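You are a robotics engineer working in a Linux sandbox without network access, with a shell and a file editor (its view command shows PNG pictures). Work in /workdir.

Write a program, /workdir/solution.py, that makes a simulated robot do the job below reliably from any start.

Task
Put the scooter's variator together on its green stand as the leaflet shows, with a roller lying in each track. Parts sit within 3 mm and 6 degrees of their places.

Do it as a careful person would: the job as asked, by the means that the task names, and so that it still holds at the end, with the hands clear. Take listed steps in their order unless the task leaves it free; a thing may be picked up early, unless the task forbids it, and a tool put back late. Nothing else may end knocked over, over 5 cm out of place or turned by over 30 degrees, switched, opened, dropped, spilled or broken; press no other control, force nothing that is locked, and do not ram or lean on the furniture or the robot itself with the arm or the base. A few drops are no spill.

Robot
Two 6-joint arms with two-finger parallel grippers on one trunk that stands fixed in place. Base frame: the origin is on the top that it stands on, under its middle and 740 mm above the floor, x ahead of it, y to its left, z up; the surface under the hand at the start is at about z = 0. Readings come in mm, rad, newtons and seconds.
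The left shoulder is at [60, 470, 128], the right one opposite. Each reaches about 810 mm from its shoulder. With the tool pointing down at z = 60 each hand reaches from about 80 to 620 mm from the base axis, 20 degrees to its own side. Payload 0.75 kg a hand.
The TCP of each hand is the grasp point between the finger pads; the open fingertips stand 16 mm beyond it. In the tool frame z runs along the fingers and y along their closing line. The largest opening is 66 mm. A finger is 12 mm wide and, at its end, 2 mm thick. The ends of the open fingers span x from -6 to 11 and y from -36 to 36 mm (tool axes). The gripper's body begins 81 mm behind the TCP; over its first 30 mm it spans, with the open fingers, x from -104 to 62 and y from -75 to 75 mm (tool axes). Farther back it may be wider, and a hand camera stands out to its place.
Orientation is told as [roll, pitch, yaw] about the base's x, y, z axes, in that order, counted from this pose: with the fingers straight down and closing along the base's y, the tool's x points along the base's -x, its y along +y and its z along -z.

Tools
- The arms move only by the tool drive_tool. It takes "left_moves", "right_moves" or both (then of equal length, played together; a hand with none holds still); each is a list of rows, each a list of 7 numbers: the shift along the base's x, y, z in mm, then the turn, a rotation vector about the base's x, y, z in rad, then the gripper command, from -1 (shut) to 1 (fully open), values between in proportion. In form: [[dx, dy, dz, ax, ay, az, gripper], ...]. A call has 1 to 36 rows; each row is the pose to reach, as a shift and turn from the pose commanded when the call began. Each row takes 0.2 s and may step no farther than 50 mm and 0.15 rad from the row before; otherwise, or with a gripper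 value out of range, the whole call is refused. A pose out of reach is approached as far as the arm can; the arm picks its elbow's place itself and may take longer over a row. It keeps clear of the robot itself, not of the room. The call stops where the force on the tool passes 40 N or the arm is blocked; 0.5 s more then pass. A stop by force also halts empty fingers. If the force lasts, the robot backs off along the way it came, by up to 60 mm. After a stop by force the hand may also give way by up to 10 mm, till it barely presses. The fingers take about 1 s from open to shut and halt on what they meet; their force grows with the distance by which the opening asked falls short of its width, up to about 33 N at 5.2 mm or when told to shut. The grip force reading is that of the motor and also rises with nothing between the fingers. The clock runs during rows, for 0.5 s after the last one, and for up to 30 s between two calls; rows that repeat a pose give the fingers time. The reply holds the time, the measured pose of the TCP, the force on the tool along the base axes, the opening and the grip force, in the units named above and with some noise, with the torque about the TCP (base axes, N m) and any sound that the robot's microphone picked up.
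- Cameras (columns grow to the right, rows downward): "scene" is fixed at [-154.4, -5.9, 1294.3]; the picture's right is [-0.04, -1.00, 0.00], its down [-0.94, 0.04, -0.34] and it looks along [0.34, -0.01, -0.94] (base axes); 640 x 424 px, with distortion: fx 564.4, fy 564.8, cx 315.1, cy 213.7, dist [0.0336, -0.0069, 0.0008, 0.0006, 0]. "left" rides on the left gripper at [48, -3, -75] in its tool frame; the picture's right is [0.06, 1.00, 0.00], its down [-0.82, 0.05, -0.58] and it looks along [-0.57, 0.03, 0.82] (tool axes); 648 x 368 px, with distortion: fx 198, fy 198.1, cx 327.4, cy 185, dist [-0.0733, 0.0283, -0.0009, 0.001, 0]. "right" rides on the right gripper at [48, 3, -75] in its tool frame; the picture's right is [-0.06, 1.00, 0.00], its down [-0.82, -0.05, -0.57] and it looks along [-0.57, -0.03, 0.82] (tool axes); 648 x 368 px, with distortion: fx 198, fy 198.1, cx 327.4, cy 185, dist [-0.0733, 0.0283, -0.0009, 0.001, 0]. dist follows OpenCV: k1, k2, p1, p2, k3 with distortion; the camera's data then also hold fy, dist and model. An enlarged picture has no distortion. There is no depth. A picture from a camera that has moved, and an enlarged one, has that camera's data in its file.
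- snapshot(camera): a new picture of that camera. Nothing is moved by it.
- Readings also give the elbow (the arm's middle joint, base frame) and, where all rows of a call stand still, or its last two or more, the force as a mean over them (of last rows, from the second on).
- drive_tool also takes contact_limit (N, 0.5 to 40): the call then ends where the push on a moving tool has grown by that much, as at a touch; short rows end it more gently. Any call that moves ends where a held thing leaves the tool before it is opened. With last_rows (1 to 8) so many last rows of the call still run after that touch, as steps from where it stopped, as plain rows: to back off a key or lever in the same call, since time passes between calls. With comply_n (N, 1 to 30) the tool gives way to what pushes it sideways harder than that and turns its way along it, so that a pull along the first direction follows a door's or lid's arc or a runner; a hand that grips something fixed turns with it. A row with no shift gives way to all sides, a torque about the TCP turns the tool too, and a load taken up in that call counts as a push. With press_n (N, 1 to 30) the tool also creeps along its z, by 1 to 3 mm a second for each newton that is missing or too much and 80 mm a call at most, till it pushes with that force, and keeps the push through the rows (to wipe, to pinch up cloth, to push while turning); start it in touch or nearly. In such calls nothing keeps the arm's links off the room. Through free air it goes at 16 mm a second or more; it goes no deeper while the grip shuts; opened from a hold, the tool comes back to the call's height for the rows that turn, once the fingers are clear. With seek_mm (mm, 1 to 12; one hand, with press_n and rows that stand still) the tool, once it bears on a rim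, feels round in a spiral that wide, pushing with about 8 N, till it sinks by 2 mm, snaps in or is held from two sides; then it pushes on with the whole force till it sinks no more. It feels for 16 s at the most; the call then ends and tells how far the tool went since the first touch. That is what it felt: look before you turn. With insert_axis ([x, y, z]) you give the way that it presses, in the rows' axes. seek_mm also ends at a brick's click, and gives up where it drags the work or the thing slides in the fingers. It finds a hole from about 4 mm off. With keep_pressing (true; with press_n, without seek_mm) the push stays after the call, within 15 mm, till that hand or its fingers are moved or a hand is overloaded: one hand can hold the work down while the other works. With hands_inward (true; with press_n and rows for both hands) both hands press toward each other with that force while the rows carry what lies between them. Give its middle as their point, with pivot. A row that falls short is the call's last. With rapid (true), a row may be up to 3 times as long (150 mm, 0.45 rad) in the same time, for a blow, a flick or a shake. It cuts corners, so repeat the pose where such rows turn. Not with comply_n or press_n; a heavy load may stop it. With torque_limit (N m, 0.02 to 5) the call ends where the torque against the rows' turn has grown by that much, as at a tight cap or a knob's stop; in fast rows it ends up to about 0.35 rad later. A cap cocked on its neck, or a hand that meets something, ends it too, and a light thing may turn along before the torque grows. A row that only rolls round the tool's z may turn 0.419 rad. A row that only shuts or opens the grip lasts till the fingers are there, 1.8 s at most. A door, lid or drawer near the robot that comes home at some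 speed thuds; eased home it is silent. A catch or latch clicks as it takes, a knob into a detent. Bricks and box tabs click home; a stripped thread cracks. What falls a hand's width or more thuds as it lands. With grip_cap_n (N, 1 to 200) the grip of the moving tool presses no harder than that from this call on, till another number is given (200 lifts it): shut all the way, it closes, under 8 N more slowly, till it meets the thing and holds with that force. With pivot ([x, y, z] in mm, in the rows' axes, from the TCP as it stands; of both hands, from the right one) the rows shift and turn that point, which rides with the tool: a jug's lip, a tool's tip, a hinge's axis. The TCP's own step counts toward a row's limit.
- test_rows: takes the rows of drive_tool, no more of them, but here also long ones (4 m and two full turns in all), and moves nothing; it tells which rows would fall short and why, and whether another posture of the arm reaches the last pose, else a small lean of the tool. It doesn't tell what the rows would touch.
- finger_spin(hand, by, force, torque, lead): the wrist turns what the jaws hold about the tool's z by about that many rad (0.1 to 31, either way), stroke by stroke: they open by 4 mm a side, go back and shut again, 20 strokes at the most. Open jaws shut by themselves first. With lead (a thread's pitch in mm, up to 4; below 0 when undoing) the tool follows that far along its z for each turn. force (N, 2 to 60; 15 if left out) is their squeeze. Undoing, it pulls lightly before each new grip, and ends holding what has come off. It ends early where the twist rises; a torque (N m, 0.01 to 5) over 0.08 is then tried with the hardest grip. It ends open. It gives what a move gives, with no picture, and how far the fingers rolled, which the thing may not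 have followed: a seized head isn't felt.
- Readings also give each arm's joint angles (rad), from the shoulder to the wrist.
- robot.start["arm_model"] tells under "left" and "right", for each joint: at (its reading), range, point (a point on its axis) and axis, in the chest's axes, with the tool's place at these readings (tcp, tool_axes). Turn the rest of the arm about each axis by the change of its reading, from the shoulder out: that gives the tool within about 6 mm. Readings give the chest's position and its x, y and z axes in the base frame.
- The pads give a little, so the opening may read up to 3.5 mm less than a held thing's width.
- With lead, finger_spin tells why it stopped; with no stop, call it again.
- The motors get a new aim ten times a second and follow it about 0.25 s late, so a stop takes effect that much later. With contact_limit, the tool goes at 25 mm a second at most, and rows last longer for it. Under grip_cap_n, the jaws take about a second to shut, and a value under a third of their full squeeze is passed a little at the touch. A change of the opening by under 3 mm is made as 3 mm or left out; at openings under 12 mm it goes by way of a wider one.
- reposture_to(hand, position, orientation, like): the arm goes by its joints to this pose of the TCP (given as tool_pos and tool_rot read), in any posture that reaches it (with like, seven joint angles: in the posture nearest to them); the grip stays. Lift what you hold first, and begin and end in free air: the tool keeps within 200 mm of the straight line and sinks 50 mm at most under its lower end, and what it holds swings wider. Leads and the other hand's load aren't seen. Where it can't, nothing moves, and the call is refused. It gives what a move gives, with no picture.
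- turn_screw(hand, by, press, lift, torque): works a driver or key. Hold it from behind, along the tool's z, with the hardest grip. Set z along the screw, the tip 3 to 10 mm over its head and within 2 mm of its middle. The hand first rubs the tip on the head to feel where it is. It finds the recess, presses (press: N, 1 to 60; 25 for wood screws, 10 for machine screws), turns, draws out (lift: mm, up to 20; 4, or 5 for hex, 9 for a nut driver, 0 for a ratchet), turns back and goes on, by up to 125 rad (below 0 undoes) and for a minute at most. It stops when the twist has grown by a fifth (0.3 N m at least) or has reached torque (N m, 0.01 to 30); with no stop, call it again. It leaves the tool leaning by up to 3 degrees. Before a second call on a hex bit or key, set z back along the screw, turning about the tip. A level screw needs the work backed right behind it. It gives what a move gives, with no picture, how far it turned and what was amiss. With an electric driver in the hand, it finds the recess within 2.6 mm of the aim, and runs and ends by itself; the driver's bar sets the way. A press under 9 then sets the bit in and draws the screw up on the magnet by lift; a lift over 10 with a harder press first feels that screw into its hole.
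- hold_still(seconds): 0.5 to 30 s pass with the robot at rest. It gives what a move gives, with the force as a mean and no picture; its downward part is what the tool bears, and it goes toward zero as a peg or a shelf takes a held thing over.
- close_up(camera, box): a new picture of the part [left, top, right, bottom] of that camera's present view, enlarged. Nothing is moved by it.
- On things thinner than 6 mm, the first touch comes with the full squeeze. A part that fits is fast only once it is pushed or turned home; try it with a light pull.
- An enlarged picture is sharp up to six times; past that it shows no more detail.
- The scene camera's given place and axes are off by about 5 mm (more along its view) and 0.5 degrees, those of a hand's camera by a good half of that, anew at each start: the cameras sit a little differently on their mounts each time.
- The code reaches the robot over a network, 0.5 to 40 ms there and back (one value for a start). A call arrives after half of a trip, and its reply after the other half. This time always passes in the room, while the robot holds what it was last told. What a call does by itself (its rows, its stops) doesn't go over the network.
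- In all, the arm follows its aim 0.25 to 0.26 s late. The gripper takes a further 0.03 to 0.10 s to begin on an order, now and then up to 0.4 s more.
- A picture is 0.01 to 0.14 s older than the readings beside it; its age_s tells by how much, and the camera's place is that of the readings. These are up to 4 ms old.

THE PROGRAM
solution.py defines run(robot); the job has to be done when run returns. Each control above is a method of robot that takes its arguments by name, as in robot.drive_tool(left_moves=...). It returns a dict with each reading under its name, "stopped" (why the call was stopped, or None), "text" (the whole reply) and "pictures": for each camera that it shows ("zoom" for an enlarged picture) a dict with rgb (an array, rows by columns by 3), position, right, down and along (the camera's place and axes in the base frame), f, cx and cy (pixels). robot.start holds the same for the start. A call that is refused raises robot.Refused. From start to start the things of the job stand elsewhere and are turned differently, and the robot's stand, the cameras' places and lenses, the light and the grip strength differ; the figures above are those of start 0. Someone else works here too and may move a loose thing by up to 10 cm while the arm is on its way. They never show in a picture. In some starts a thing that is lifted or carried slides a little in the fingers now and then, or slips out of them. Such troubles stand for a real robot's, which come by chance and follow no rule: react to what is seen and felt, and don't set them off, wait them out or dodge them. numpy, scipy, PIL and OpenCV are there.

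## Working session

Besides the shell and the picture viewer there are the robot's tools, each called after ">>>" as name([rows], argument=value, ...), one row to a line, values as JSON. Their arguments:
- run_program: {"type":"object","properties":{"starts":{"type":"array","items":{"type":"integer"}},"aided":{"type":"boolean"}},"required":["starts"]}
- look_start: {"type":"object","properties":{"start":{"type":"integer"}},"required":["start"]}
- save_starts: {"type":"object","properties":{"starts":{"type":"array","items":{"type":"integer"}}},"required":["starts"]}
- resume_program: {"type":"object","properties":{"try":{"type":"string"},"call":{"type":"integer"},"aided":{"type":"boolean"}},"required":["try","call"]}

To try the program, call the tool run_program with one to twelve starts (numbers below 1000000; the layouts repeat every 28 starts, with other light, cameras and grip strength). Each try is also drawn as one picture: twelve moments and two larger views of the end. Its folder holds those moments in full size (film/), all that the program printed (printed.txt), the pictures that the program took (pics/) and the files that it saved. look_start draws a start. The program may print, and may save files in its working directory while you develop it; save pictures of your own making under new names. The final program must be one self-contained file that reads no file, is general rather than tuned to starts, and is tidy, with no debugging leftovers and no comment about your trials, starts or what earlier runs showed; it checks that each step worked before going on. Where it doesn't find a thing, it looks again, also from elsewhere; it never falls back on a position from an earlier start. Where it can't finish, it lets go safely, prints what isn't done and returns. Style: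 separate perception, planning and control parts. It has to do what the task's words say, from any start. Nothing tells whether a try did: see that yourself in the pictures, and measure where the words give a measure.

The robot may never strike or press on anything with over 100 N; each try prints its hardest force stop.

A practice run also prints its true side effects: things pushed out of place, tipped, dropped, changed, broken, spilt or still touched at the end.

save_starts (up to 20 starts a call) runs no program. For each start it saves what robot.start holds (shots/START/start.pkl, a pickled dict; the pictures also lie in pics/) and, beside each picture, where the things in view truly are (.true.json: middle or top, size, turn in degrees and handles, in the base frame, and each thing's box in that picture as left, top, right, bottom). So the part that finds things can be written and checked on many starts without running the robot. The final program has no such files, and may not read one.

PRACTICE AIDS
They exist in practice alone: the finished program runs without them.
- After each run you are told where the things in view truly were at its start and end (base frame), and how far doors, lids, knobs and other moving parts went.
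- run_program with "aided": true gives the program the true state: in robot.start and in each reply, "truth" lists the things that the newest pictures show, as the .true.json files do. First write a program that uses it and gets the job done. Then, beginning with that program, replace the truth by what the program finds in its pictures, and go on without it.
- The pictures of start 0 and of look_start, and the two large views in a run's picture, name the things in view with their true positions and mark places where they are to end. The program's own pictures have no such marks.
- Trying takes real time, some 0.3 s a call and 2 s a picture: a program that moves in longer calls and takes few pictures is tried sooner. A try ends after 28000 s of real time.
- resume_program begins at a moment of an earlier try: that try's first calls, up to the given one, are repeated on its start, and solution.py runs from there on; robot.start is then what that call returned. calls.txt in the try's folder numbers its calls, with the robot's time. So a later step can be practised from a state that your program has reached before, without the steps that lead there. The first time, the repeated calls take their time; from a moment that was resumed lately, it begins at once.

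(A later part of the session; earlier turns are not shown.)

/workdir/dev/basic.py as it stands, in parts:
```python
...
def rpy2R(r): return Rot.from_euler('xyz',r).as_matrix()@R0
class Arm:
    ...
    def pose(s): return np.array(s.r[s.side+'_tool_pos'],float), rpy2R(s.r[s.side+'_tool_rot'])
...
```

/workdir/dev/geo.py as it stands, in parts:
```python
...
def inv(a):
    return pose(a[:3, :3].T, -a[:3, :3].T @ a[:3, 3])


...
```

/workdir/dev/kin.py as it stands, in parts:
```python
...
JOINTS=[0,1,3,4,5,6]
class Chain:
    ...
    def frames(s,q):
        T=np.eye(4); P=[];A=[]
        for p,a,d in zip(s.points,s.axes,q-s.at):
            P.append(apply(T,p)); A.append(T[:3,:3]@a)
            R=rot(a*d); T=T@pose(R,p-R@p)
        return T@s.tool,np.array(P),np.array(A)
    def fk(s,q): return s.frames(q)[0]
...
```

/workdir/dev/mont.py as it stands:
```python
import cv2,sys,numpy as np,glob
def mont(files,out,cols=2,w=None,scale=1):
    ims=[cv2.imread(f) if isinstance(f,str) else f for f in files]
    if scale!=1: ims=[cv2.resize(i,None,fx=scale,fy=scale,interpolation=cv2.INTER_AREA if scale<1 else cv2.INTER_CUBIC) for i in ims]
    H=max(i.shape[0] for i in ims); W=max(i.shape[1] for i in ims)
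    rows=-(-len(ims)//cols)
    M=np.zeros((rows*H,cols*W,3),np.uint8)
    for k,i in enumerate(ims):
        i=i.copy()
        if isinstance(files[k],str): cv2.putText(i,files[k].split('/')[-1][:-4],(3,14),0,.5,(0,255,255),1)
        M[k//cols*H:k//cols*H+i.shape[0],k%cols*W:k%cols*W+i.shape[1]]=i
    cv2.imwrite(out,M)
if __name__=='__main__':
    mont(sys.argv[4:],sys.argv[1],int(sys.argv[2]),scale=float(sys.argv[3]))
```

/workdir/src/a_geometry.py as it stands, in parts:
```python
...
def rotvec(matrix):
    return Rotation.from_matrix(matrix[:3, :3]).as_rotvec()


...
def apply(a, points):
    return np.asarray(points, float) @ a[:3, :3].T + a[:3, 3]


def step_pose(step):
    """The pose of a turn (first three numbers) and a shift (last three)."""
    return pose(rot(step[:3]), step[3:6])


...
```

```bash
cd /workdir; cat src/0_head.py src/a_geometry.py src/b_shapes.py src/c_vision.py
```

```text
"""Puts a scooter variator together on its stand: boss, six rollers, three slide pieces, ramp plate, collar."""
from collections import namedtuple

import cv2
import numpy as np
from scipy.spatial import ConvexHull
from scipy.spatial.transform import Rotation
# ----------------------------------------------------------------------------------------------
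# Geometry: poses (4 x 4, mm) and triangle meshes
# ----------------------------------------------------------------------------------------------

X, Y, Z = np.eye(3)


def rot(vector):
    return Rotation.from_rotvec(vector).as_matrix()


def rot_z(angle):
    return rot(Z * angle)


def rotvec(matrix):
    return Rotation.from_matrix(matrix[:3, :3]).as_rotvec()


def pose(matrix=np.eye(3), point=(0, 0, 0)):
    result = np.eye(4)
    result[:3, :3], result[:3, 3] = matrix, point
    return result


def shift(x=0., y=0., z=0.):
    return pose(point=(x, y, z))


def inv(a):
    return pose(a[:3, :3].T, -a[:3, :3].T @ a[:3, 3])


def apply(a, points):
    return np.asarray(points, float) @ a[:3, :3].T + a[:3, 3]


def step_pose(step):
    """The pose of a turn (first three numbers) and a shift (last three)."""
    return pose(rot(step[:3]), step[3:6])


def pose_step(a):
    return np.r_[rotvec(a), a[:3, 3]]


def turned(a, matrix):
    """The pose turned about its own origin, by a turn given in the outer axes."""
    return pose(matrix @ a[:3, :3], a[:3, 3])


def unit(v):
    return v / np.maximum(np.linalg.norm(v, axis=-1, keepdims=True), 1e-12)


def swing(a, b):
    """The shortest turn that takes direction a to direction b."""
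    axis = np.cross(a, b)
    return rot(unit(axis) * np.arctan2(np.linalg.norm(axis), np.dot(a, b)))


def angle_between(a, b):
    return np.arctan2(np.linalg.norm(np.cross(a, b)), np.dot(a, b))


def heading(v):
    return np.arctan2(v[1], v[0])


def wrap(angle):
    return (angle + np.pi) % (2 * np.pi) - np.pi


def orthonormal(matrix):
    u, _, vt = np.linalg.svd(matrix)
    return u @ vt


class Mesh:
    """Triangles and the edges between them; `seam` tells edges where solids merge unseen."""

    def __init__(self, solids, seam=None):
        starts = np.cumsum([0] + [len(v) for v, _ in solids])
        self.vertices = np.vstack([v for v, _ in solids]).astype(float)
        self.faces = np.vstack([f + s for (_, f), s in zip(solids, starts)])
        a, b, c = self.vertices[self.faces].transpose(1, 0, 2)
        self.normals = unit(np.cross(b - a, c - a))
        sides = {}
        for k, (p, q, r) in enumerate(self.faces.tolist()):
            for i, j in ((p, q), (q, r), (r, p)):
                sides.setdefault((min(i, j), max(i, j)), []).append(k)
        shared = {e: f for e, f in sides.items() if len(f) == 2}
        edges, pairs = np.array(list(shared)), np.array(list(shared.values()))
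        bend = np.einsum('ij,ij->i', *self.normals[pairs.T])
        keep = bend < 0.9999
        if seam:
            keep &= ~seam(self.vertices[edges].mean(1))
        self.edges, self.pairs, self.sharp = edges[keep], pairs[keep], bend[keep] < 0.94
        self.radius = np.linalg.norm(self.vertices, axis=1).max()


def lathe(profile, n=48, arc=None):
    """Turns an anticlockwise (radius, height) outline about z; arc(radius) may limit the sweep."""
    columns = n + 1 if arc else n
    vertices, faces = [], []
    for i, (r, z) in enumerate(profile):
        angles = np.linspace(*(arc(r) if arc else (0, 2 * np.pi)), n + 1)[:columns]
        vertices += [[r * np.cos(a), r * np.sin(a), z] for a in angles]
        j = (i + 1) % len(profile)
        for k in range(n):
            m = (k + 1) % columns
            if r > 0:
                faces.append([i * columns + k, i * columns + m, j * columns + m])
            if profile[j][0] > 0:
                faces.append([i * columns + k, j * columns + m, j * columns + k])
    if arc:
        for i in range(1, len(profile) - 1):
            faces += [[0, i * columns, (i + 1) * columns], [n, (i + 1) * columns + n, i * columns + n]]
    return np.array(vertices), np.array(faces)


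def tube(outer, inner, length, outer_bevel, inner_bevel):
    h, a, b = length / 2, outer_bevel, inner_bevel
    return lathe([(inner + b, -h), (outer - a, -h), (outer, a - h), (outer, h - a),
                  (outer - a, h), (inner + b, h), (inner, h - b), (inner, b - h)], 40)


def convex(points, turn=0.):
    points = np.array(points, float)
    hull = ConvexHull(points)
    faces = hull.simplices.copy()
    a, b, c = points[faces].transpose(1, 0, 2)
    flipped = np.einsum('ij,ij->i', np.cross(b - a, c - a), hull.equations[:, :3]) < 0
    faces[flipped] = faces[flipped, ::-1]
    return points @ rot_z(turn).T, faces


def block(xs, ys, zs, bevel=0., turn=0.):
    """A box whose top edges may be bevelled."""
    points = [[x, y, z] for x in xs for y in ys for z in (zs[0], zs[1] - bevel)]
    if bevel:
        points += [[x, y, zs[1]] for x in (xs[0] + bevel, xs[1] - bevel)
                   for y in (ys[0] + bevel, ys[1] - bevel)]
    return convex(points, turn)
# ----------------------------------------------------------------------------------------------
# Shapes of the things. The pulley's frame lies on the table under its shaft, x away from the label.
# ----------------------------------------------------------------------------------------------

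BOARD_TOP = 9.2
TRACK_ANGLES = np.radians(np.arange(0, 360, 60))
RIB_ANGLES = np.radians([30, 150, 270])
SHAFT_TOP, RIB_TOP, WEDGE_TOP, TRACK_FLOOR = 84.2, 73.3, 54.2, 45.2


def pulley_mesh():
    solids = [block((-69.6, 69.6), (-74.6, 74.6), (BOARD_TOP, 19.1)),
              block((-66.6, -55.55), (-35, 35), (18, 19.25)),
              lathe([(20, 28), (51.02, 38.75), (51.02, 42.25), (47, 45.3), (47, 64.65), (46.4, 65.25),
                     (44.75, 65.25), (43.75, 64.25), (43.75, 37), (20, 37)]),
              lathe([(10.77, 30), (15, 30), (15, 54.25), (14, 55.25), (11.77, 55.25), (10.77, 54.25)], 32),
              lathe([(0, 19), (7, 19), (7, SHAFT_TOP - 1.5), (5.5, SHAFT_TOP), (0, SHAFT_TOP)], 32)]
    for angle in RIB_ANGLES:
        solids.append(block((34, 46), (-2, 2), (53, RIB_TOP), 1.4, angle))
        solids.append(block((24, 28.8), (-3.5, 3.5), (53, 58.25), 1.2, angle))
    for angle in TRACK_ANGLES:
        wedge = [[44.2, 0, 37], [44.2, 0, WEDGE_TOP]]
        for tip, z in ((14.75, 37), (14.75, WEDGE_TOP - 1.2), (17.15, WEDGE_TOP)):
            wedge += [[tip, 0, z]] + [[40.6, s * (40.6 - tip) * np.tan(np.pi / 6), z] for s in (-1, 1)]
        solids.append(convex(wedge, angle + np.pi / 6))
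        floor = ((27.1, 36), (27.1, TRACK_FLOOR), (44.2, 53.25), (44.2, 36))
        solids.append(convex([[x, y, z] for y in (-7.36, 7.36) for x, z in floor], angle))
        solids.append(block((11, 27.1), (-7.36, 7.36), (36, TRACK_FLOOR), 0, angle))
    return Mesh(solids)


def slide_mesh():
    """A U that opens along +x, with bevels on top."""
    back = block((-6.05, -1.8), (-5.55, 5.55), (-7.4, 7.4), 1.2)
    legs = [block((-3.1, 6.05), ys, (-7.4, 7.4), 1.2) for ys in ((-5.55, -2.35), (2.35, 5.55))]

    def seam(p):
        return (np.abs(p[:, 0] + 2.45) < 0.7) & (np.abs(p[:, 1]) > 2) & (p[:, 2] < 6.5)
    return Mesh([back, *legs], seam)


def plate_mesh():
    """The origin lies in the underside; the notches are at the ribs' angles."""
    def sweep(start):
        return lambda r: (start + np.arcsin(6.35 / r), start + 2 * np.pi / 3 - np.arcsin(6.35 / r))

    def seam(p):
        from_notch = np.abs(wrap(3 * (np.arctan2(p[:, 1], p[:, 0]) - RIB_ANGLES[0]))) / 3
        return (np.abs(np.hypot(p[:, 0], p[:, 1]) - 28) < 0.5) & (from_notch > 0.22)
    disc = lathe([(7.3, 0), (28.2, 0), (28.2, 2.45), (11.45, 2.45), (11.45, 10.1), (11.05, 10.5), (7.3, 10.5)])
    wings = [lathe([(27.9, 0), (42.5, 0), (42.5, 2.45), (27.9, 2.45)], 16, sweep(a)) for a in RIB_ANGLES]
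    return Mesh([disc, *wings], seam)


def finger_mesh(opening):
    """Both fingers in the hand's frame: the tool's axes, with the origin midway between the tips."""
    def section(side, back):
        return [[x, side * (opening / 2 + y), -back] for x in (-5 - 0.367 * back, 5 + 0.226 * back)
                for y in (-0.14 + 0.103 * back, 1.5 + 0.366 * back)]
    return Mesh([convex(section(side, 0) + section(side, 60)) for side in (-1, 1)])


PULLEY = pulley_mesh()
MESHES = {'boss': Mesh([tube(10.5, 7.25, 38, 0.8, 0.8)]),
          'roller': Mesh([tube(9, 6.3, 14, 0.7, 0.01), tube(6.3, 3.3, 14, 0.01, 0.01)]),
          'slide': slide_mesh(),
          'plate': plate_mesh(),
          'collar': Mesh([tube(12.5, 7.25, 8, 0.4, 0.8)])}
# ----------------------------------------------------------------------------------------------
# Perception: fitting a known shape to the edges in a picture
# ----------------------------------------------------------------------------------------------

class View:
    """A picture with its lens; `pose` is the camera's place as the robot reads it."""

    def __init__(self, picture):
        self.rgb = np.asarray(picture['rgb'])
        self.f = np.array([picture['f'], picture.get('fy', picture['f'])], float)
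        self.centre = np.array([picture['cx'], picture['cy']], float)
        self.dist = np.array(picture.get('dist', np.zeros(5)), float)
        axes = np.array([picture[k] for k in ('right', 'down', 'along')]).T
        self.pose = pose(orthonormal(axes), picture['position'])
        self.size = np.array(self.rgb.shape[1::-1])
        self.smooth = cv2.GaussianBlur(np.sqrt(self.rgb.astype(np.float32) + 8) * 16, (0, 0), 0.8)
        self.maps = {}

    def project(self, points):
        points = np.asarray(points, float)
        x, y = np.moveaxis(points[..., :2] / np.maximum(points[..., 2:], 1e-3), -1, 0)
        k1, k2, p1, p2, _ = self.dist
        r2 = x * x + y * y
        gain = 1 + k1 * r2 + k2 * r2 * r2
        return np.stack([x * gain + 2 * p1 * x * y + p2 * (r2 + 2 * x * x),
                         y * gain + p1 * (r2 + 2 * y * y) + 2 * p2 * x * y], -1) * self.f + self.centre

    def rays(self, pixels):
        matrix = np.array([[self.f[0], 0, self.centre[0]], [0, self.f[1], self.centre[1]], [0, 0, 1]])
        flat = cv2.undistortPoints(np.array(pixels, float).reshape(-1, 1, 2), matrix, self.dist)[:, 0]
        return unit(np.c_[flat, np.ones(len(flat))])

    def inside(self, pixels, margin=3):
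        return np.all((pixels >= margin) & (pixels <= self.size - 1 - margin), axis=-1)

    def sample(self, pixels, image=None):
        grid = np.asarray(pixels, np.float32)
        flat = grid.reshape(len(grid), -1, 2)
        image = self.smooth if image is None else image
        values = cv2.remap(image, flat, None, cv2.INTER_LINEAR, borderMode=cv2.BORDER_REPLICATE)
        return values.reshape(grid.shape[:-1] + image.shape[2:])

    def direction_maps(self, step):
        """How clearly an edge of each of eight directions runs near each cell of a coarser grid."""
        if step not in self.maps:
            dx, dy = (cv2.Sobel(self.smooth, cv2.CV_32F, *d) / 8 for d in ((1, 0), (0, 1)))
            xx, yy, xy = (dx * dx).sum(2), (dy * dy).sum(2), (dx * dy).sum(2)
            strength = np.clip((np.sqrt(xx + yy) - 1.2) / 5, 0, 1)
            norm = np.hypot(xx - yy, 2 * xy) + 1e-6
            self.maps[step] = []
            for angle in np.arange(8) * np.pi / 4:
                agreement = np.maximum(((xx - yy) * np.cos(angle) + 2 * xy * np.sin(angle)) / norm, 0) ** 2
                spread = cv2.dilate((strength * agreement).astype(np.float32), np.ones((step | 1,) * 2, np.uint8))
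                self.maps[step].append(cv2.GaussianBlur(spread, (0, 0), step / 2)[::step, ::step])
        return self.maps[step]


def hidden(points, bodies, slack=0.35):
    """Which points (camera frame) lie behind any of the (mesh, pose) bodies."""
    result = np.zeros(len(points), bool)
    distance = np.linalg.norm(points, axis=1)
    rays = points / distance[:, None]
    for mesh, place in bodies:
        along = rays @ place[:3, 3]
        near = np.nonzero(~result & (place[:3, 3] @ place[:3, 3] - along ** 2 < mesh.radius ** 2))[0]
        if not len(near):
            continue
        a, b, c = apply(place, mesh.vertices)[mesh.faces].transpose(1, 0, 2)
        normals = mesh.normals @ place[:3, :3].T
        offset = np.einsum('ij,ij->i', normals, a)
        a, b, c, normals, offset = (v[offset < 0] for v in (a, b, c, normals, offset))
        within = np.ones((len(near), len(a)), bool)
        for p, q in ((a, b), (b, c), (c, a)):
            within &= rays[near].astype(np.float32) @ unit(np.cross(p, q)).T.astype(np.float32) <= 1e-6
        i, j = np.nonzero(within)
        i = near[i]
        depth = offset[j] / np.minimum(np.einsum('ij,ij->i', rays[i], normals[j]), -1e-9)
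        result[i[(depth > 0) & (depth < distance[i] - slack)]] = True
    return result


def edge_samples(view, mesh, place, covers=(), count=400, outline_only=False):
    """Points on the mesh's visible edges and the edges' directions there, in the mesh's frame."""
    vertices = apply(place, mesh.vertices)
    facing = np.einsum('ij,ij->i', mesh.normals @ place[:3, :3].T, vertices[mesh.faces[:, 0]]) < 0
    first, second = facing[mesh.pairs.T]
    wanted = (first != second) | (mesh.sharp & first & (not outline_only))
    edges = mesh.edges[wanted & np.all(vertices[mesh.edges, 2] > 5, axis=1)]
    lengths = np.linalg.norm(np.diff(unit(vertices[edges]), axis=1)[:, 0], axis=1) * view.f[0]
    total = np.cumsum(lengths)
    if not len(total):
        return np.zeros((0, 3)), np.zeros((0, 3))
    marks = np.arange(1, total[-1], max(2., total[-1] / (3 * count)))
    k = np.searchsorted(total, marks)
    a, b = mesh.vertices[edges[k].T]
    points = b + (a - b) * ((total[k] - marks) / np.maximum(lengths[k], 1e-9))[:, None]
    seen = apply(place, points)
    keep = np.nonzero(view.inside(view.project(seen)))[0]
    keep = keep[~hidden(seen[keep], [*covers, (mesh, place)])]
    return points[keep], unit(b - a)[keep]


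def image_normals(view, place, points, tangents):
    pixels = view.project(apply(place, points))
    along = unit(view.project(apply(place, points + 0.05 * tangents)) - pixels)
    return pixels, along[:, ::-1] * [1, -1]


def nearest_edges(view, pixels, normals, reach, full=8.):
    """For each sample the offset along its normal to the likeliest edge, and that edge's weight."""
    line = pixels[:, None] + np.arange(-reach - 2, reach + 3)[:, None] * normals[:, None]
    along = (normals[:, ::-1] * [1, -1])[:, None]
    colours = sum(view.sample(line + t * along) for t in (-2, 0, 2)) / 3
    change = np.linalg.norm(colours[:, 2:] - colours[:, :-2], axis=2) / 2
    left, middle, right = change[:, :-2], change[:, 1:-1], change[:, 2:]
    peak = (middle > left) & (middle >= right) & (middle > 1.6)
    fraction = 0.5 * (left - right) / np.minimum(left - 2 * middle + right, -1e-6)
    offsets = np.arange(-reach, reach + 1) + np.clip(fraction, -0.5, 0.5)
    weights = np.minimum(middle * peak / full, 1)
    best = np.arange(len(pixels)), np.argmax(weights * np.exp(-2 * (offsets / reach) ** 2), axis=1)
    return offsets[best], weights[best]


def search_shift(view, mesh, place, radius, covers=(), step=3, centre=(0, 0, 0), samples=None):
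    """Swings the pose about the camera, by up to `radius` pixels, to where its edges fit best."""
    points, tangents = samples or edge_samples(view, mesh, place, covers, 120)
    if len(points) < 12:
        return place, 0.
    pixels, normals = image_normals(view, place, points, tangents)
    maps, n = view.direction_maps(step), int(radius // step)
    bins = np.round(np.arctan2(normals[:, 1], normals[:, 0]) * 8 / np.pi).astype(int) % 8
    total = np.zeros((2 * n + 1, 2 * n + 1), np.float32)
    height, width = maps[0].shape
    for (x, y), b in zip(np.round(pixels / step).astype(int).tolist(), bins):
        x0, x1, y0, y1 = max(x - n, 0), min(x + n + 1, width), max(y - n, 0), min(y + n + 1, height)
        if x0 < x1 and y0 < y1:
            total[y0 - y + n:y1 - y + n, x0 - x + n:x1 - x + n] += maps[b][y0:y1, x0:x1]
    y, x = np.unravel_index(total.argmax(), total.shape)
    middle = apply(place, centre)
    aim = view.rays([view.project(middle) + np.array([x - n, y - n]) * step])[0]
    return pose(swing(middle, aim)) @ place, float(total.max()) / len(points)


Fit = namedtuple('Fit', 'pose score count')


def fit_shape(view, mesh, place, spread, covers=(), reaches=(8, 6, 5, 4, 3, 3), expected=None,
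              count=400, outline_only=False):
    """Refines a pose (camera frame) on the picture's edges.

    `spread` is the covariance of the step (turn, shift; own frame) from the `expected` pose.
    The score is the share of the shape's visible edges that the picture confirms.
    """
    expected = place if expected is None else expected
    prior = np.linalg.inv(spread)
    full = 20. if outline_only else 8.
    for k, reach in enumerate(reaches):
        if k % 3 == 0:
            points, tangents = edge_samples(view, mesh, place, covers, count, outline_only)
            if len(points) < 12:
                return Fit(place, 0., len(points))
        pixels, normals = image_normals(view, place, points, tangents)
        offsets, weights = nearest_edges(view, pixels, normals, reach, full)
        slope = np.stack([np.sum((view.project(apply(place, points + 1e-3 * e)) - pixels) * normals, 1)
                          for e in np.eye(3)], 1) / 1e-3
        jacobian = np.c_[np.cross(points, slope), slope]
        pull = prior @ pose_step(inv(expected) @ place)
        step = np.zeros(6)
        for _ in range(3):
            weighted = jacobian.T * weights / (1 + ((offsets - jacobian @ step) / (0.3 * reach)) ** 2)
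            step = np.linalg.solve(weighted @ jacobian + prior, weighted @ offsets - pull)
        place = place @ step_pose(step)
    agreement = np.exp(-0.5 * ((offsets - jacobian @ step) / 0.8) ** 2)
    return Fit(place, float(np.mean(np.minimum(2.5 * weights, 1) * agreement)), len(points))


def spread_of(turn_degrees, shift_mm, axes=np.eye(3)):
    """A covariance for `fit_shape` from deviations along the given axes (columns, own frame)."""
    sigma = np.r_[np.radians(turn_degrees) * np.ones(3), shift_mm * np.ones(3)]
    both = np.kron(np.eye(2), axes)
    return both @ np.diag(sigma ** 2) @ both.T
```

```bash
cd /workdir; cat solution.py dev/lib.py dev/basic.py dev/kin.py
```

```text
import sys,os,time; sys.path.insert(0,'/workdir/dev')
from basic import *
from kin import *
def run(robot):
    t0=time.time()
    L=Arm(robot,'left'); R=Arm(robot,'right')
    rng=np.random.default_rng(int(abs(robot.start['left_tool_pos'][0]*10)))
    C=np.array([x['centre'] for x in robot.start['truth'] if x['name']=='variator pulley'][0]); C[2]=50
    log=[]; dyn=[]; fing=[]
    for a in (L,R):
        fing.append((a.side,a.r,robot.close_up(camera=a.side,box=[227,110,427,224])['pictures']['zoom']))
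    for a,o,sg in ((R,L,-1),(L,R,1)):
        o.go([250,-sg*330,280],R0)
        ch=Chain(robot.start['arm_model'][a.side],None)
        n=0
        while n<22:
            p=np.array([rng.uniform(150,450),sg*rng.uniform(-100,330),rng.uniform(70,180)])
            d=C-p
            if np.hypot(p[0]-60,p[1]-sg*470)>560 or np.hypot(p[0]-60,p[1]-sg*470)<250 or np.hypot(*d[:2])>330: continue
            if np.hypot(*d[:2])<130 and p[2]<125: continue
            near=np.hypot(*d[:2])<60
            yaw=rng.uniform(-2,2) if near else np.arctan2(d[1],d[0])+rng.uniform(-.3,.3)
            Rm=rot_z(yaw)@rot([rng.normal(0,.1),rng.uniform(-.4,.1),0])@R0
            cam=p+Rm@[48,0,-75]; dd=Rm.T@(C-cam)
            ang=np.degrees(np.arctan2(-dd[0],dd[2]))
            if not -2<ang<55 or abs(dd[1])>.3*np.linalg.norm(dd): continue
            q=np.array(a.r[a.side+'_joint angles'])[JOINTS]
            az=np.arctan2(p[1]-sg*470,p[0]-60)
            rel=(yaw-az+np.pi)%(2*np.pi)-np.pi
            if abs(rel)>2.7: continue
            n+=1
            a.go([a.p[0],a.p[1],170]); dyn.append((a.side,a.p.copy(),a.R.copy(),a.r))
            a.go([p[0],p[1],170],rot_z(az)@R0); dyn.append((a.side,a.p.copy(),a.R.copy(),a.r))
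            a.go(p+rng.normal(0,12,3)+[0,0,10],Rm@rot(rng.normal(0,.04,3))); dyn.append((a.side,a.p.copy(),a.R.copy(),a.r))
            a.go(p,Rm,hold=1); dyn.append((a.side,a.p.copy(),a.R.copy(),a.r))
            pic=dict(robot.start['pictures'][a.side]); pp,RR=a.pose()
            v=View(pic); T=pose(RR,pp)@inv(pose(rpy2R(robot.start[a.side+'_tool_rot']),robot.start[a.side+'_tool_pos']))@v.pose
            c=apply(inv(T),C); u,w=v.project(c); h=min(80/c[2]*198,180)
            w=np.clip(w,h,368-h); u=np.clip(u,h*1.76,648-h*1.76)
            z=robot.close_up(camera=a.side,box=[int(u-h*1.76),int(w-h),int(u+h*1.76),int(w+h)])
            log.append((a.side,a.r,z['pictures']['zoom'],len(dyn)))
        a.go([a.p[0],a.p[1],200]); a.go([300,sg*200,250],R0)
    pickle.dump((C,robot.start,fing,log,dyn),open('log.pkl','wb'))
    print(time.time()-t0,[d[3]['stopped'] for d in dyn if d[3]['stopped']])
import glob as _g
for _f in sorted(_g.glob('/workdir/src/*.py')):
    exec(compile(open(_f).read(),_f,'exec'),globals())
import pickle,json,glob,time
np.set_printoptions(precision=2,suppress=True,linewidth=200)
def overlay(view,bodies,covers=(),scale=1,gamma=0.7,cols=((0,0,255),(255,255,0),(255,0,255),(0,255,0),(0,255,255)),text=None):
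    im=((view.rgb[...,::-1]/255.)**gamma*255).astype(np.uint8)
    im=cv2.resize(im,None,fx=scale,fy=scale,interpolation=cv2.INTER_CUBIC)
    for k,(m,T) in enumerate(bodies):
        P,_=edge_samples(view,m,T,[b for j,b in enumerate(bodies) if j!=k]+list(covers),count=300)
        if not len(P): continue
        for u in (view.project(apply(T,P))+.5)*scale-.5:
            cv2.circle(im,tuple(int(x) for x in np.round(u*8)),6 if scale>1 else 3,cols[k%len(cols)],-1,cv2.LINE_AA,3)
    if text: cv2.putText(im,text,(3,im.shape[0]-6),0,.5,(0,255,255),1)
    return im
from mont import mont
import numpy as np, pickle
from scipy.spatial.transform import Rotation as Rot
R0=np.diag([-1.,1,-1])
def rpy2R(r): return Rot.from_euler('xyz',r).as_matrix()@R0
class Arm:
    def __init__(s,robot,side):
        s.robot=robot; s.side=side; s.r=robot.start
        s.p=np.array(s.r[side+'_tool_pos'],float); s.R=rpy2R(s.r[side+'_tool_rot']); s.g=1
    def pose(s): return np.array(s.r[s.side+'_tool_pos'],float), rpy2R(s.r[s.side+'_tool_rot'])
    def go(s,p,R=None,g=None,step=40,hold=0,**kw):
        R=s.R if R is None else R
        g=s.g if g is None else g
        d=np.array(p,float)-s.p; w=Rot.from_matrix(R@s.R.T).as_rotvec()
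        n=int(max(1,np.ceil(np.linalg.norm(d)/step),np.ceil(np.linalg.norm(w)/.14)))
        rows=[list(d*i/n)+list(w*i/n)+[g] for i in range(1,n+1)]
        rows+=[rows[-1]]*hold
        s.r=s.robot.drive_tool(**{s.side+'_moves':rows},**kw)
        s.p=np.array(p,float); s.R=R; s.g=g
        return s.r
def look_pose(target,az,el,dist,a=np.radians(15),side='right'):
    az,el=np.radians(az),np.radians(el)
    pitch=-(np.pi/2-el-a)
    R=Rot.from_euler('z',az).as_matrix()@Rot.from_euler('y',pitch).as_matrix()@R0
    d=np.array([np.cos(az)*np.cos(el),np.sin(az)*np.cos(el),-np.sin(el)])
    return np.array(target)-dist*d-R@np.array([48,3 if side=='right' else -3,-75]),R
def project(pic,P):
    d=np.atleast_2d(P)-pic['position']
    x=d@pic['right']/(d@pic['along']); y=d@pic['down']/(d@pic['along'])
    if 'dist' in pic:
        k1,k2,p1,p2,k3=pic['dist']; r2=x*x+y*y; f=1+k1*r2+k2*r2*r2
        x,y=x*f+2*p1*x*y+p2*(r2+2*x*x),y*f+p1*(r2+2*y*y)+2*p2*x*y
    return np.c_[pic['cx']+pic['f']*x,pic['cy']+pic.get('fy',pic['f'])*y]
from geo import *
JOINTS=[0,1,3,4,5,6]
class Chain:
    def __init__(s,model,start):
        s.at=np.array(model['at'])[JOINTS]; s.points=np.array(model['point'])[JOINTS]+[0,0,128]; s.axes=unit(np.array(model['axis'])[JOINTS])
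        u,_,vt=np.linalg.svd(np.array(model['tool_axes']).T)
        s.tool=pose(u@vt,np.array(model['tcp'])+[0,0,128])
    def frames(s,q):
        T=np.eye(4); P=[];A=[]
        for p,a,d in zip(s.points,s.axes,q-s.at):
            P.append(apply(T,p)); A.append(T[:3,:3]@a)
            R=rot(a*d); T=T@pose(R,p-R@p)
        return T@s.tool,np.array(P),np.array(A)
    def fk(s,q): return s.frames(q)[0]
    def ik(s,T,q):
        q=np.array(q,float)
        for _ in range(20):
            F,P,A=s.frames(q); J=np.r_[np.cross(A,F[:3,3]-P).T,A.T]
            d=np.linalg.solve(J,np.r_[T[:3,3]-F[:3,3],rotvec(T@inv(F))]); q+=d*min(1,.5/abs(d).max()) if abs(d).max()>0 else 0
            if abs(d).max()<1e-7: break
        return q
```

```bash
cd /workdir; cat > /tmp/peek.py <<'E'
import sys; sys.path.insert(0,'/workdir/dev')
from lib import *
D=pickle.load(open('/tmp/cal.pkl','rb'))
for st,(start,res,dyn) in D.items():
    print(st,len(res),len(dyn))
    print(start.keys())
    print(start['arm_model']['right'])
    print(res[0][1]['text'])
    print(res[0][2],res[0][3])
    break
E
OMP_NUM_THREADS=1 python3 /tmp/peek.py; ls /tmp/*.py
```

```text
1 44 176
dict_keys(['stopped', 'text', 'time_s', 'left_tool_pos', 'left_tool_rot', 'left_force', 'left_moment', 'left_width', 'left_gripper_force', 'left_joint angles', 'left_elbow', 'right_tool_pos', 'right_tool_rot', 'right_force', 'right_moment', 'right_width', 'right_gripper_force', 'right_joint angles', 'right_elbow', 'chest position', 'chest axes', 'truth', 'pictures', 'arm_model'])
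{'at': [0.88802, 0.22148, 0.0, 1.12137, 0.00105, 1.81863, 0.88087], 'range': [[-3.05433, 3.05433], [-1.81514, 1.22173], [0.0, 0.0], [0.03491, 3.10669], [-3.05433, 3.05433], [-1.8326, 2.19911], [-3.05433, 3.05433]], 'point': [[60.0, -470.0, -48.0], [60.0, -470.0, 0.0], [60.0, -470.0, 0.0], [138.3, -373.8, 279.6], [261.2, -222.6, 324.8], [322.6, -147.1, 347.4], [321.2, -148.6, 242.7]], 'axis': [[0.0, 0.0, 1.0], [-0.7758, 0.631, 0.0], [0.0, 0.0, 0.0], [-0.7758, 0.631, 0.0], [0.6146, 0.7557, 0.226], [-0.7759, 0.6308, 0.001], [-0.0133, -0.0149, -0.9998]], 'slides': [False, False, False, False, False, False, False], 'tcp': [320.1, -150.0, 147.7], 'tool_axes': [[-0.9999, -0.0064, 0.0126], [-0.0066, 0.9999, -0.0148], [-0.0125, -0.0149, -0.9998]]}
time_s: 9.8
left_tool_pos: [250.2, 327.4, 284.5]
left_tool_rot: [-0.007, -0.004, -0.002]
left_force: [2.6, -3.7, 2.8]
left_moment: [-0.05, -0.05, 0.06]
left_width: 66.0
left_gripper_force: 0.1
left_joint angles: [0.639, -0.387, 0.0, 1.772, 0.005, 1.752, 0.639]
left_elbow: [13.1, 505.1, 427.9]
right_tool_pos: [302.9, -93.4, 134.1]
right_tool_rot: [0.068, -0.136, -1.134]
right_force: [-4.8, -9.8, -2.4]
right_moment: [0.03, -0.08, -0.03]
right_width: 66.0
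right_gripper_force: 0.0
right_joint angles: [1.065, 0.347, 0.0, 1.421, -0.152, 1.401, 2.222]
right_elbow: [137.1, -332.0, 389.9]
right joints allow a turn about the tool's z of: [0.698, -5.236]
chest position: [0.0, -0.1, 127.9]
chest axes: [[1.0, 0.0, 0.0], [0.0, 1.0, 0.0], [0.0, 0.0, 1.0]]
[[  0.92   0.23   0.31 277.8 ]
 [  0.38  -0.7   -0.61 -42.7 ]
 [  0.07   0.68  -0.73 202.3 ]
 [  0.     0.     0.     1.  ]] [[  0.94   0.23   0.24 279.43]
 [  0.33  -0.73  -0.6  -44.88]
 [  0.04   0.64  -0.77 208.36]
 [  0.     0.     0.     1.  ]]
/tmp/a.py
/tmp/peek.py
```

View /workdir/start0/pics/000_scene.png

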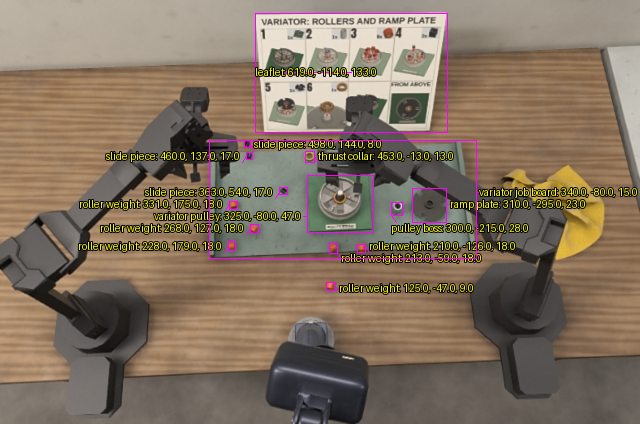

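```bash
cd /workdir; cat > dev/calfit.py <<'E'
import sys; sys.path.insert(0,'/workdir/dev')
from lib import *
from kin import Chain, JOINTS
from basic import rpy2R
from scipy.optimize import least_squares
D=pickle.load(open('/tmp/cal.pkl','rb'))
def torque(ch,q):
    F,P,A=ch.frames(q)
    # crude gravity moment arms
    pts=[(P[1]+P[2])/2,(P[2]+P[4])/2,(P[4]+F[:3,3])/2]
    m=[1.,1.,1.]
    t=np.zeros(6)
    for j in range(6):
        for k,(p,mm) in enumerate(zip(pts,m)):
            if j<=[1,3,5][k]: t[j]+=np.cross(p-P[j],[0,0,-mm])@A[j]/300
    return t
for st,(start,res,dyn) in D.items():
  for side in ('right','left'):
    ch=Chain(start['arm_model'][side],None)
    rows=[r for r in res if r[0]==side and r[4]>.6]
    Q=np.array([np.array(r[1][side+'_joint angles'])[JOINTS] for r in rows])
    Tt=[pose(rpy2R(r[1][side+'_tool_rot']),r[1][side+'_tool_pos']) for r in rows]
    M0=inv(Tt[0])@rows[0][2]
    Qp=np.array([np.array(dyn[r[5]-2][3][side+'_joint angles'])[JOINTS] for r in rows])
    S=np.sign(Q-Qp)
    G=np.array([torque(ch,q) for q in Q])
    def model(x,k,use):
        dq=x[:6]+(x[12:18]*G[k] if 'g' in use else 0)+(x[18:24]*S[k] if 'b' in use else 0)+(x[24:30]*(Q[k]-Q.mean(0)) if 's' in use else 0)
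        return step_pose(x[30:36]*('w' in use))@ch.fk(Q[k]+dq)@inv(ch.fk(Q[k]))@Tt[k]@M0@step_pose(x[6:12])
    def resid(x,use):
        out=[]
        for k,r in enumerate(rows):
            T=model(x,k,use); C=r[3]
            c=np.array([325,-100,50.])
            # error of pulley position as seen, and orientation
            e=apply(T@inv(C),c)-c
            out.append(np.r_[rotvec(T@inv(C))*150,e])
        return np.r_[np.ravel(out),x*np.r_[[3]*6,[30]*3,[.2]*3,[3]*18,[30]*3,[.1]*3]]
    for use in ('','g','b','s','gb','gbw','gbsw'):
        s=least_squares(resid,np.zeros(36),args=(use,))
        e=s.fun[:-36].reshape(-1,6)
        print(st,side,use.ljust(5),'rms mrad',(e[:,:3].std(0)/150*1000),'mm',e[:,3:].std(0),'off',s.x[:6]*1000,'mount',s.x[6:9]*1000,s.x[9:12],*(['g',s.x[12:18]*1000] if 'g' in use else []),*(['b',s.x[18:24]*1000] if 'b' in use else []),*(['s',s.x[24:30]*1000] if 's' in use else []))
E
OMP_NUM_THREADS=1 python3 dev/calfit.py 2>&1 | sed 's/  */ /g'
```

```text
1 right rms mrad [1.88 2.44 1.45] mm [0.35 0.35 0.48] off [-21.6 -7.2 2.09 52.15 6.08 14.91] mount [ 4.31 -2.61 4.03] [-2.19 0.26 -2.5 ]
1 right g rms mrad [1.76 2.45 1.6 ] mm [0.32 0.26 0.44] off [-21.7 -8.64 2.33 51.81 8.3 15.05] mount [ 3.51 -2.36 4.05] [-2.19 -0.22 -1.96] g [-0. 0.39 -1.49 23.32 1.38 -0.68]
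1 right b rms mrad [1.88 2.34 1.43] mm [0.35 0.33 0.47] off [-21.6 -7.22 2.16 52.18 6.08 15.13] mount [ 4.4 -2.58 3.89] [-2.18 0.22 -2.46] b [ 0.08 -0.55 -0.31 -0.16 -0.45 -0.43]
1 right s rms mrad [1.69 2.37 1.62] mm [0.27 0.22 0.43] off [-21.38 -8.98 -2.12 52.35 11.77 15.46] mount [ 3.38 -2.44 3.76] [-2.01 -0.8 -0.87] s [ 3.36 2.28 0.48 -8.02 -2.89 -0.21]
1 right gb rms mrad [1.71 2.46 1.55] mm [0.32 0.24 0.44] off [-21.75 -8.03 2.32 51.88 8.04 15.26] mount [ 3.41 -2.24 3.94] [-2.19 -0.21 -1.97] g [ 0. 0.16 -1.36 23.81 1.49 -0.45] b [ 0.11 -0.31 -0.09 0.03 -0.35 -0.49]
1 right gbw rms mrad [1.3 1.55 1.29] mm [0.17 0.2 0.2 ] off [-15.1 -8.2 1.16 48.88 6.69 22.16] mount [ 1.07 -3.85 1.59] [-1.5 -0.45 -2.11] g [-0. -0.51 -2.14 3.98 4.99 -0.93] b [ 0.1 -0.11 0.07 -0.03 -0.04 -0.33]
1 right gbsw rms mrad [1.22 1.61 1.22] mm [0.16 0.19 0.14] off [-14.54 7.55 -8.49 48.88 5.98 22.44] mount [ 0.81 -4. 1.55] [-1.45 -0.43 -2.2 ] g [-0. -6.5 4.17 -5.86 -1.33 -0.54] b [ 0.06 0.06 0.15 -0.06 -0.01 -0.34] s [-1.28 13.17 0.27 -3.6 0.14 -0.38]
1 left rms mrad [2.4 1.16 2.15] mm [0.39 0.42 0.56] off [ 4.27 5.14 0.23 -1.66 -10.95 -29.37] mount [0.9 2.5 2.03] [0.16 0.04 2.52]
1 left g rms mrad [2.65 1.32 2.22] mm [0.38 0.42 0.41] off [ 4.12 -0.48 1.4 -1.53 -12.4 -29.98] mount [2.48 2.58 1.84] [0.18 0.18 2.67] g [-0. 1.42 0.58 -8.08 -4.72 0.81]
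1 left b rms mrad [2.59 1.14 2.19] mm [0.36 0.39 0.5 ] off [ 4.35 5.19 0.28 -1.46 -10.63 -30.15] mount [0.88 3.42 1.63] [0.19 0.08 2.47] b [-0.18 0.48 0.36 0.25 0.77 -0.33]
1 left s rms mrad [2.81 1.3 2.2 ] mm [0.36 0.41 0.41] off [ 4.3 5.08 2.38 -1.04 -14.23 -29.9 ] mount [2.57 2.61 2.04] [0.1 0.49 1.98] s [-1.75 2.5 0.72 3.22 3.57 0.01]
1 left gb rms mrad [2.63 1.27 2.24] mm [0.33 0.39 0.41] off [ 4.19 -0.5 -0.92 -1.67 -11.74 -30.42] mount [2.34 3.18 1.3 ] [0.15 0.02 2.73] g [ 0. 1.48 1.52 -8.37 4.23 0.37] b [-0.18 0.36 0.47 0.33 0.77 -0.35]
1 left gbw rms mrad [1.45 1.03 2.24] mm [0.2 0.3 0.28] off [ 4.13 8.19 -1.9 -1.2 -12.12 -34.86] mount [ 0.87 -1.44 -5.33] [ 1.79 -0.34 2.93] g [ -0. 0.23 -0.94 -13.15 8.89 0.28] b [-0.02 0.3 0.33 0.27 0.37 -0.11]
1 left gbsw rms mrad [1.5 1.13 2.21] mm [0.18 0.29 0.25] off [ 5.02 2.08 1.59 0.1 -13.85 -34.09] mount [ 1.27 -1.35 -4.98] [1.52 0.12 2.35] g [-0. 4.01 -5.7 10.65 24.95 0.17] b [-0.03 0.35 0.34 0.34 0.33 -0.03] s [-3.64 -7.61 2.32 7.29 4.93 -1.14]
2 right rms mrad [2.03 2.33 2.47] mm [0.58 0.76 0.82] off [ -4.87 9.47 -4.52 -7.48 18.49 -14.87] mount [ 0.99 -5.57 -5.1 ] [0.37 2.99 2.4 ]
2 right g rms mrad [1.99 2.06 2.63] mm [0.4 0.63 0.6 ] off [ -3.82 15.2 -34.31 -9.37 18.21 -12.79] mount [ 1.33 -4.93 -6.78] [0.66 3.25 2.06] g [ 0. -1.52 20.54 -38.79 6.72 0.25]
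2 right b rms mrad [1.97 2.38 2.5 ] mm [0.55 0.74 0.81] off [ -4.92 9.62 -5.19 -7.47 19.15 -15.62] mount [ 1.12 -5.95 -4.6 ] [0.4 2.84 2.42] b [-0.53 0.52 0.26 0.35 0.54 -0.74]
2 right s rms mrad [2.08 2.16 2.47] mm [0.43 0.51 0.62] off [ -3.95 11.61 -5.92 -7.47 19.15 -12.55] mount [ 2.02 -5.3 -6.9 ] [0.77 3.05 1.84] s [-3.27 -4.45 -1.32 9.78 -2.6 -0.84]
2 right gb rms mrad [1.86 2.26 2.54] mm [0.42 0.57 0.58] off [ -3.62 14.86 -49.82 -9.86 18.07 -13.61] mount [ 1.2 -5.38 -6.15] [0.7 3.22 2.02] g [ -0. -1.34 31.32 -39.78 -1.04 0.38] b [-0.3 1.01 0.92 -0.18 1.14 -0.54]
2 right gbw rms mrad [1.57 1.83 2.15] mm [0.26 0.25 0.3 ] off [-6.14 11.22 2.01 -3.99 18.93 -9.99] mount [ 0.09 -4.72 -6.18] [1.2 2. 3.37] g [-0. -0.52 -0.97 0.5 7.34 0.12] b [-0.04 -0.27 -0.09 -0.3 0.08 -0.39]
2 right gbsw rms mrad [1.53 1.83 2.09] mm [0.27 0.24 0.3 ] off [-5.46 16.06 -3.33 -4.37 18.64 -9.67] mount [-0.02 -4.83 -6.43] [1.25 2.13 3.1 ] g [ -0. -2.14 1.98 -12.69 -2.91 0.14] b [ 0.03 -0.28 -0.09 -0.31 0.09 -0.36] s [-1.37 1.91 -0.8 -3.76 -1.8 -0.34]
2 left rms mrad [1.84 1.66 1.09] mm [0.23 0.31 0.26] off [ 10.63 1.44 2.45 -28.17 -4.61 46.39] mount [5.16 2.07 2.07] [ 0.06 -0.91 4.62]
2 left g rms mrad [1.71 1.65 1.13] mm [0.23 0.31 0.24] off [ 10.58 3.28 4.26 -28.08 -3.75 46.43] mount [4.19 2.33 2.35] [-0.04 -1.03 4.57] g [-0. -0.37 -2.04 5.21 5.86 -0.33]
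2 left b rms mrad [1.82 1.58 1.05] mm [0.19 0.3 0.25] off [ 10.6 1.85 2.78 -27.87 -5.08 46.51] mount [5.15 2.14 2.27] [-0. -0.75 4.46] b [ 0.32 0.2 -0.07 -0.2 -0.04 0.71]
2 left s rms mrad [1.59 1.57 1.17] mm [0.22 0.31 0.22] off [ 10.67 3.04 -0.28 -28.47 -2.35 46.69] mount [3.71 2.49 2.4 ] [-0.11 -1.28 4.53] s [-1.78 -0.8 0.24 -3.57 -1.07 -1.32]
2 left gb rms mrad [1.68 1.68 1.07] mm [0.17 0.28 0.2 ] off [ 10.5 4.59 7.66 -27.76 -4.33 46.42] mount [4.45 2.56 2.7 ] [-0.17 -0.88 4.25] g [ 0. -0.49 -4.41 -1.75 7.22 -0.32] b [ 0.37 0.35 0.01 -0.28 0.14 0.84]
2 left gbw rms mrad [1.61 1.53 1.02] mm [0.17 0.26 0.19] off [ 10.58 -2.44 8.75 -27.49 -3.34 46.15] mount [2.22 2.61 2.41] [-0.17 -1.28 4.04] g [ 0. -0.49 -4.56 -4.93 4.03 -0.44] b [ 0.37 0.28 -0.07 -0.24 0.06 0.88]
2 left gbsw rms mrad [1.35 1.64 0.97] mm [0.16 0.25 0.2 ] off [ 11.25 -2.08 -2.55 -27.62 -0.93 46.62] mount [2.01 2.71 2.63] [-0.15 -1.08 3.87] g [ 0. -0.6 1.07 -15.55 -21.92 -0.26] b [ 0.3 0.25 -0.21 -0.27 -0.07 0.69] s [-1.01 -0.1 0.15 -2.42 -4.28 -0.92]
5 right rms mrad [1.82 1.39 1.46] mm [0.31 0.39 0.32] off [ 2.22 -0.08 -1.24 -8.65 2.17 -8.24] mount [ 2.26 -0.4 -1.55] [0.55 1. 3.76]
5 right g rms mrad [1.73 1.5 1.39] mm [0.28 0.33 0.25] off [ 1.98 1.84 14.39 -8.25 3.53 -8.12] mount [ 1.55 -0.36 -2.2 ] [0.49 0.69 4.03] g [ 0. -0.75 -11.74 0.72 21.94 0.68]
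5 right b rms mrad [1.62 1.34 1.53] mm [0.27 0.31 0.28] off [ 2.42 -0.05 -1.45 -8.68 2.02 -8.17] mount [ 2.25 -0.52 -1.53] [0.55 0.99 3.81] b [ 0.31 0.14 -0.04 -0.64 -0.75 0.25]
5 right s rms mrad [1.68 1.38 1.41] mm [0.22 0.29 0.24] off [ 2.09 0.13 -2.82 -8.37 3.49 -8.11] mount [ 1.29 -0.41 -1.8 ] [0.45 0.51 3.84] s [-3.04 -0.77 0.6 -3.52 -1.53 -0.98]
5 right gb rms mrad [1.6 1.34 1.43] mm [0.25 0.29 0.21] off [ 2.14 1.98 11.98 -8.27 2.86 -8.28] mount [ 1.6 -0.55 -1.94] [0.52 0.8 3.93] g [ 0. -0.76 -9.84 1.89 15.81 0.95] b [ 0.29 0.08 -0.1 -0.58 -0.52 0.06]
5 right gbw rms mrad [1.56 1.28 1.41] mm [0.21 0.24 0.18] off [ 1.21 -4.58 11.28 -8.29 2.78 -7.79] mount [ 1.45 -0.33 -1.69] [0.45 0.44 3.92] g [ 0. 0.25 -6.68 8.29 9.06 0.96] b [ 0.11 0.03 -0.26 -0.57 -0.69 -0.04]
5 right gbsw rms mrad [1.51 1.21 1.35] mm [0.18 0.24 0.18] off [ 2.08 -4.59 9.13 -8.74 3.61 -8.11] mount [ 0.92 -0.51 -1.52] [0.5 0.55 3.6 ] g [ 0. 0.31 -7.08 55.93 3.19 0.65] b [ 0.1 0.03 -0.28 -0.68 -0.64 -0.09] s [-2.08 -2.12 -0.58 14.27 -1.67 -0.78]
5 left rms mrad [4.11 5.31 1.82] mm [0.83 0.77 1.86] off [ 21.85 7.25 -2.04 -76.96 7.03 4.45] mount [10.56 7.72 6.69] [ 0. 3.72 -0.03]
5 left g rms mrad [3.65 2.81 1.73] mm [0.76 0.78 1.42] off [ 21.78 24.98 -37.14 -77.72 11.56 4.56] mount [4.63 6.61 6.22] [ 0.01 2.89 -1.16] g [-0. -3.82 17.55 8.06 23.13 -1.73]
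5 left b rms mrad [3.98 4.14 1.71] mm [0.79 0.79 1.8 ] off [ 21.92 9.65 -3.87 -77.49 7.97 2.74] mount [8.71 8.3 4.61] [-0.05 3.79 -0.57] b [ 0.1 1.35 0.16 -0.61 -0.17 -0.09]
5 left s rms mrad [3.58 2.88 1.91] mm [0.54 0.76 1.25] off [ 21.93 20.78 -15.45 -77.52 11.44 3.04] mount [5.01 7.98 4.95] [-0.04 2.61 -3.13] s [-8.61 -8.56 1.86 1.84 -4.35 -2.42]
5 left gb rms mrad [3.69 2.7 1.69] mm [0.72 0.78 1.35] off [ 21.43 24.26 -54.82 -77.03 10.89 2.81] mount [4.85 7.63 5.53] [-0.1 3.07 -1.37] g [ 0. -3.44 29.72 5.56 13.21 -1.55] b [-0.14 0.53 -0.58 -0.91 -0.59 -0.06]
5 left gbw rms mrad [3.67 1.92 1.8 ] mm [0.45 0.59 1.16] off [ 14.52 -1.84 -31.01 -74.65 7.55 5.13] mount [-0.04 4.51 2.39] [ 0.43 -1.29 -1.2 ] g [ 0. -0.97 30.8 30.92 -20.94 -1.11] b [-0.1 0.07 -0.74 -1.04 0.03 -0.29]
5 left gbsw rms mrad [2.13 1.74 1.72] mm [0.34 0.6 0.64] off [ 16.6 -46.81 -19.08 -73.67 13.8 4.67] mount [3.04 5.53 3.16] [ 0.19 -0.23 -1.56] g [ -0. 20.03 14.23 23.83 -80.3 -0.21] b [-0.16 -0.32 -0.31 -1.1 0.78 -0.41] s [ -3.54 -45.89 3.53 -0.07 -11.31 -1.43]
```

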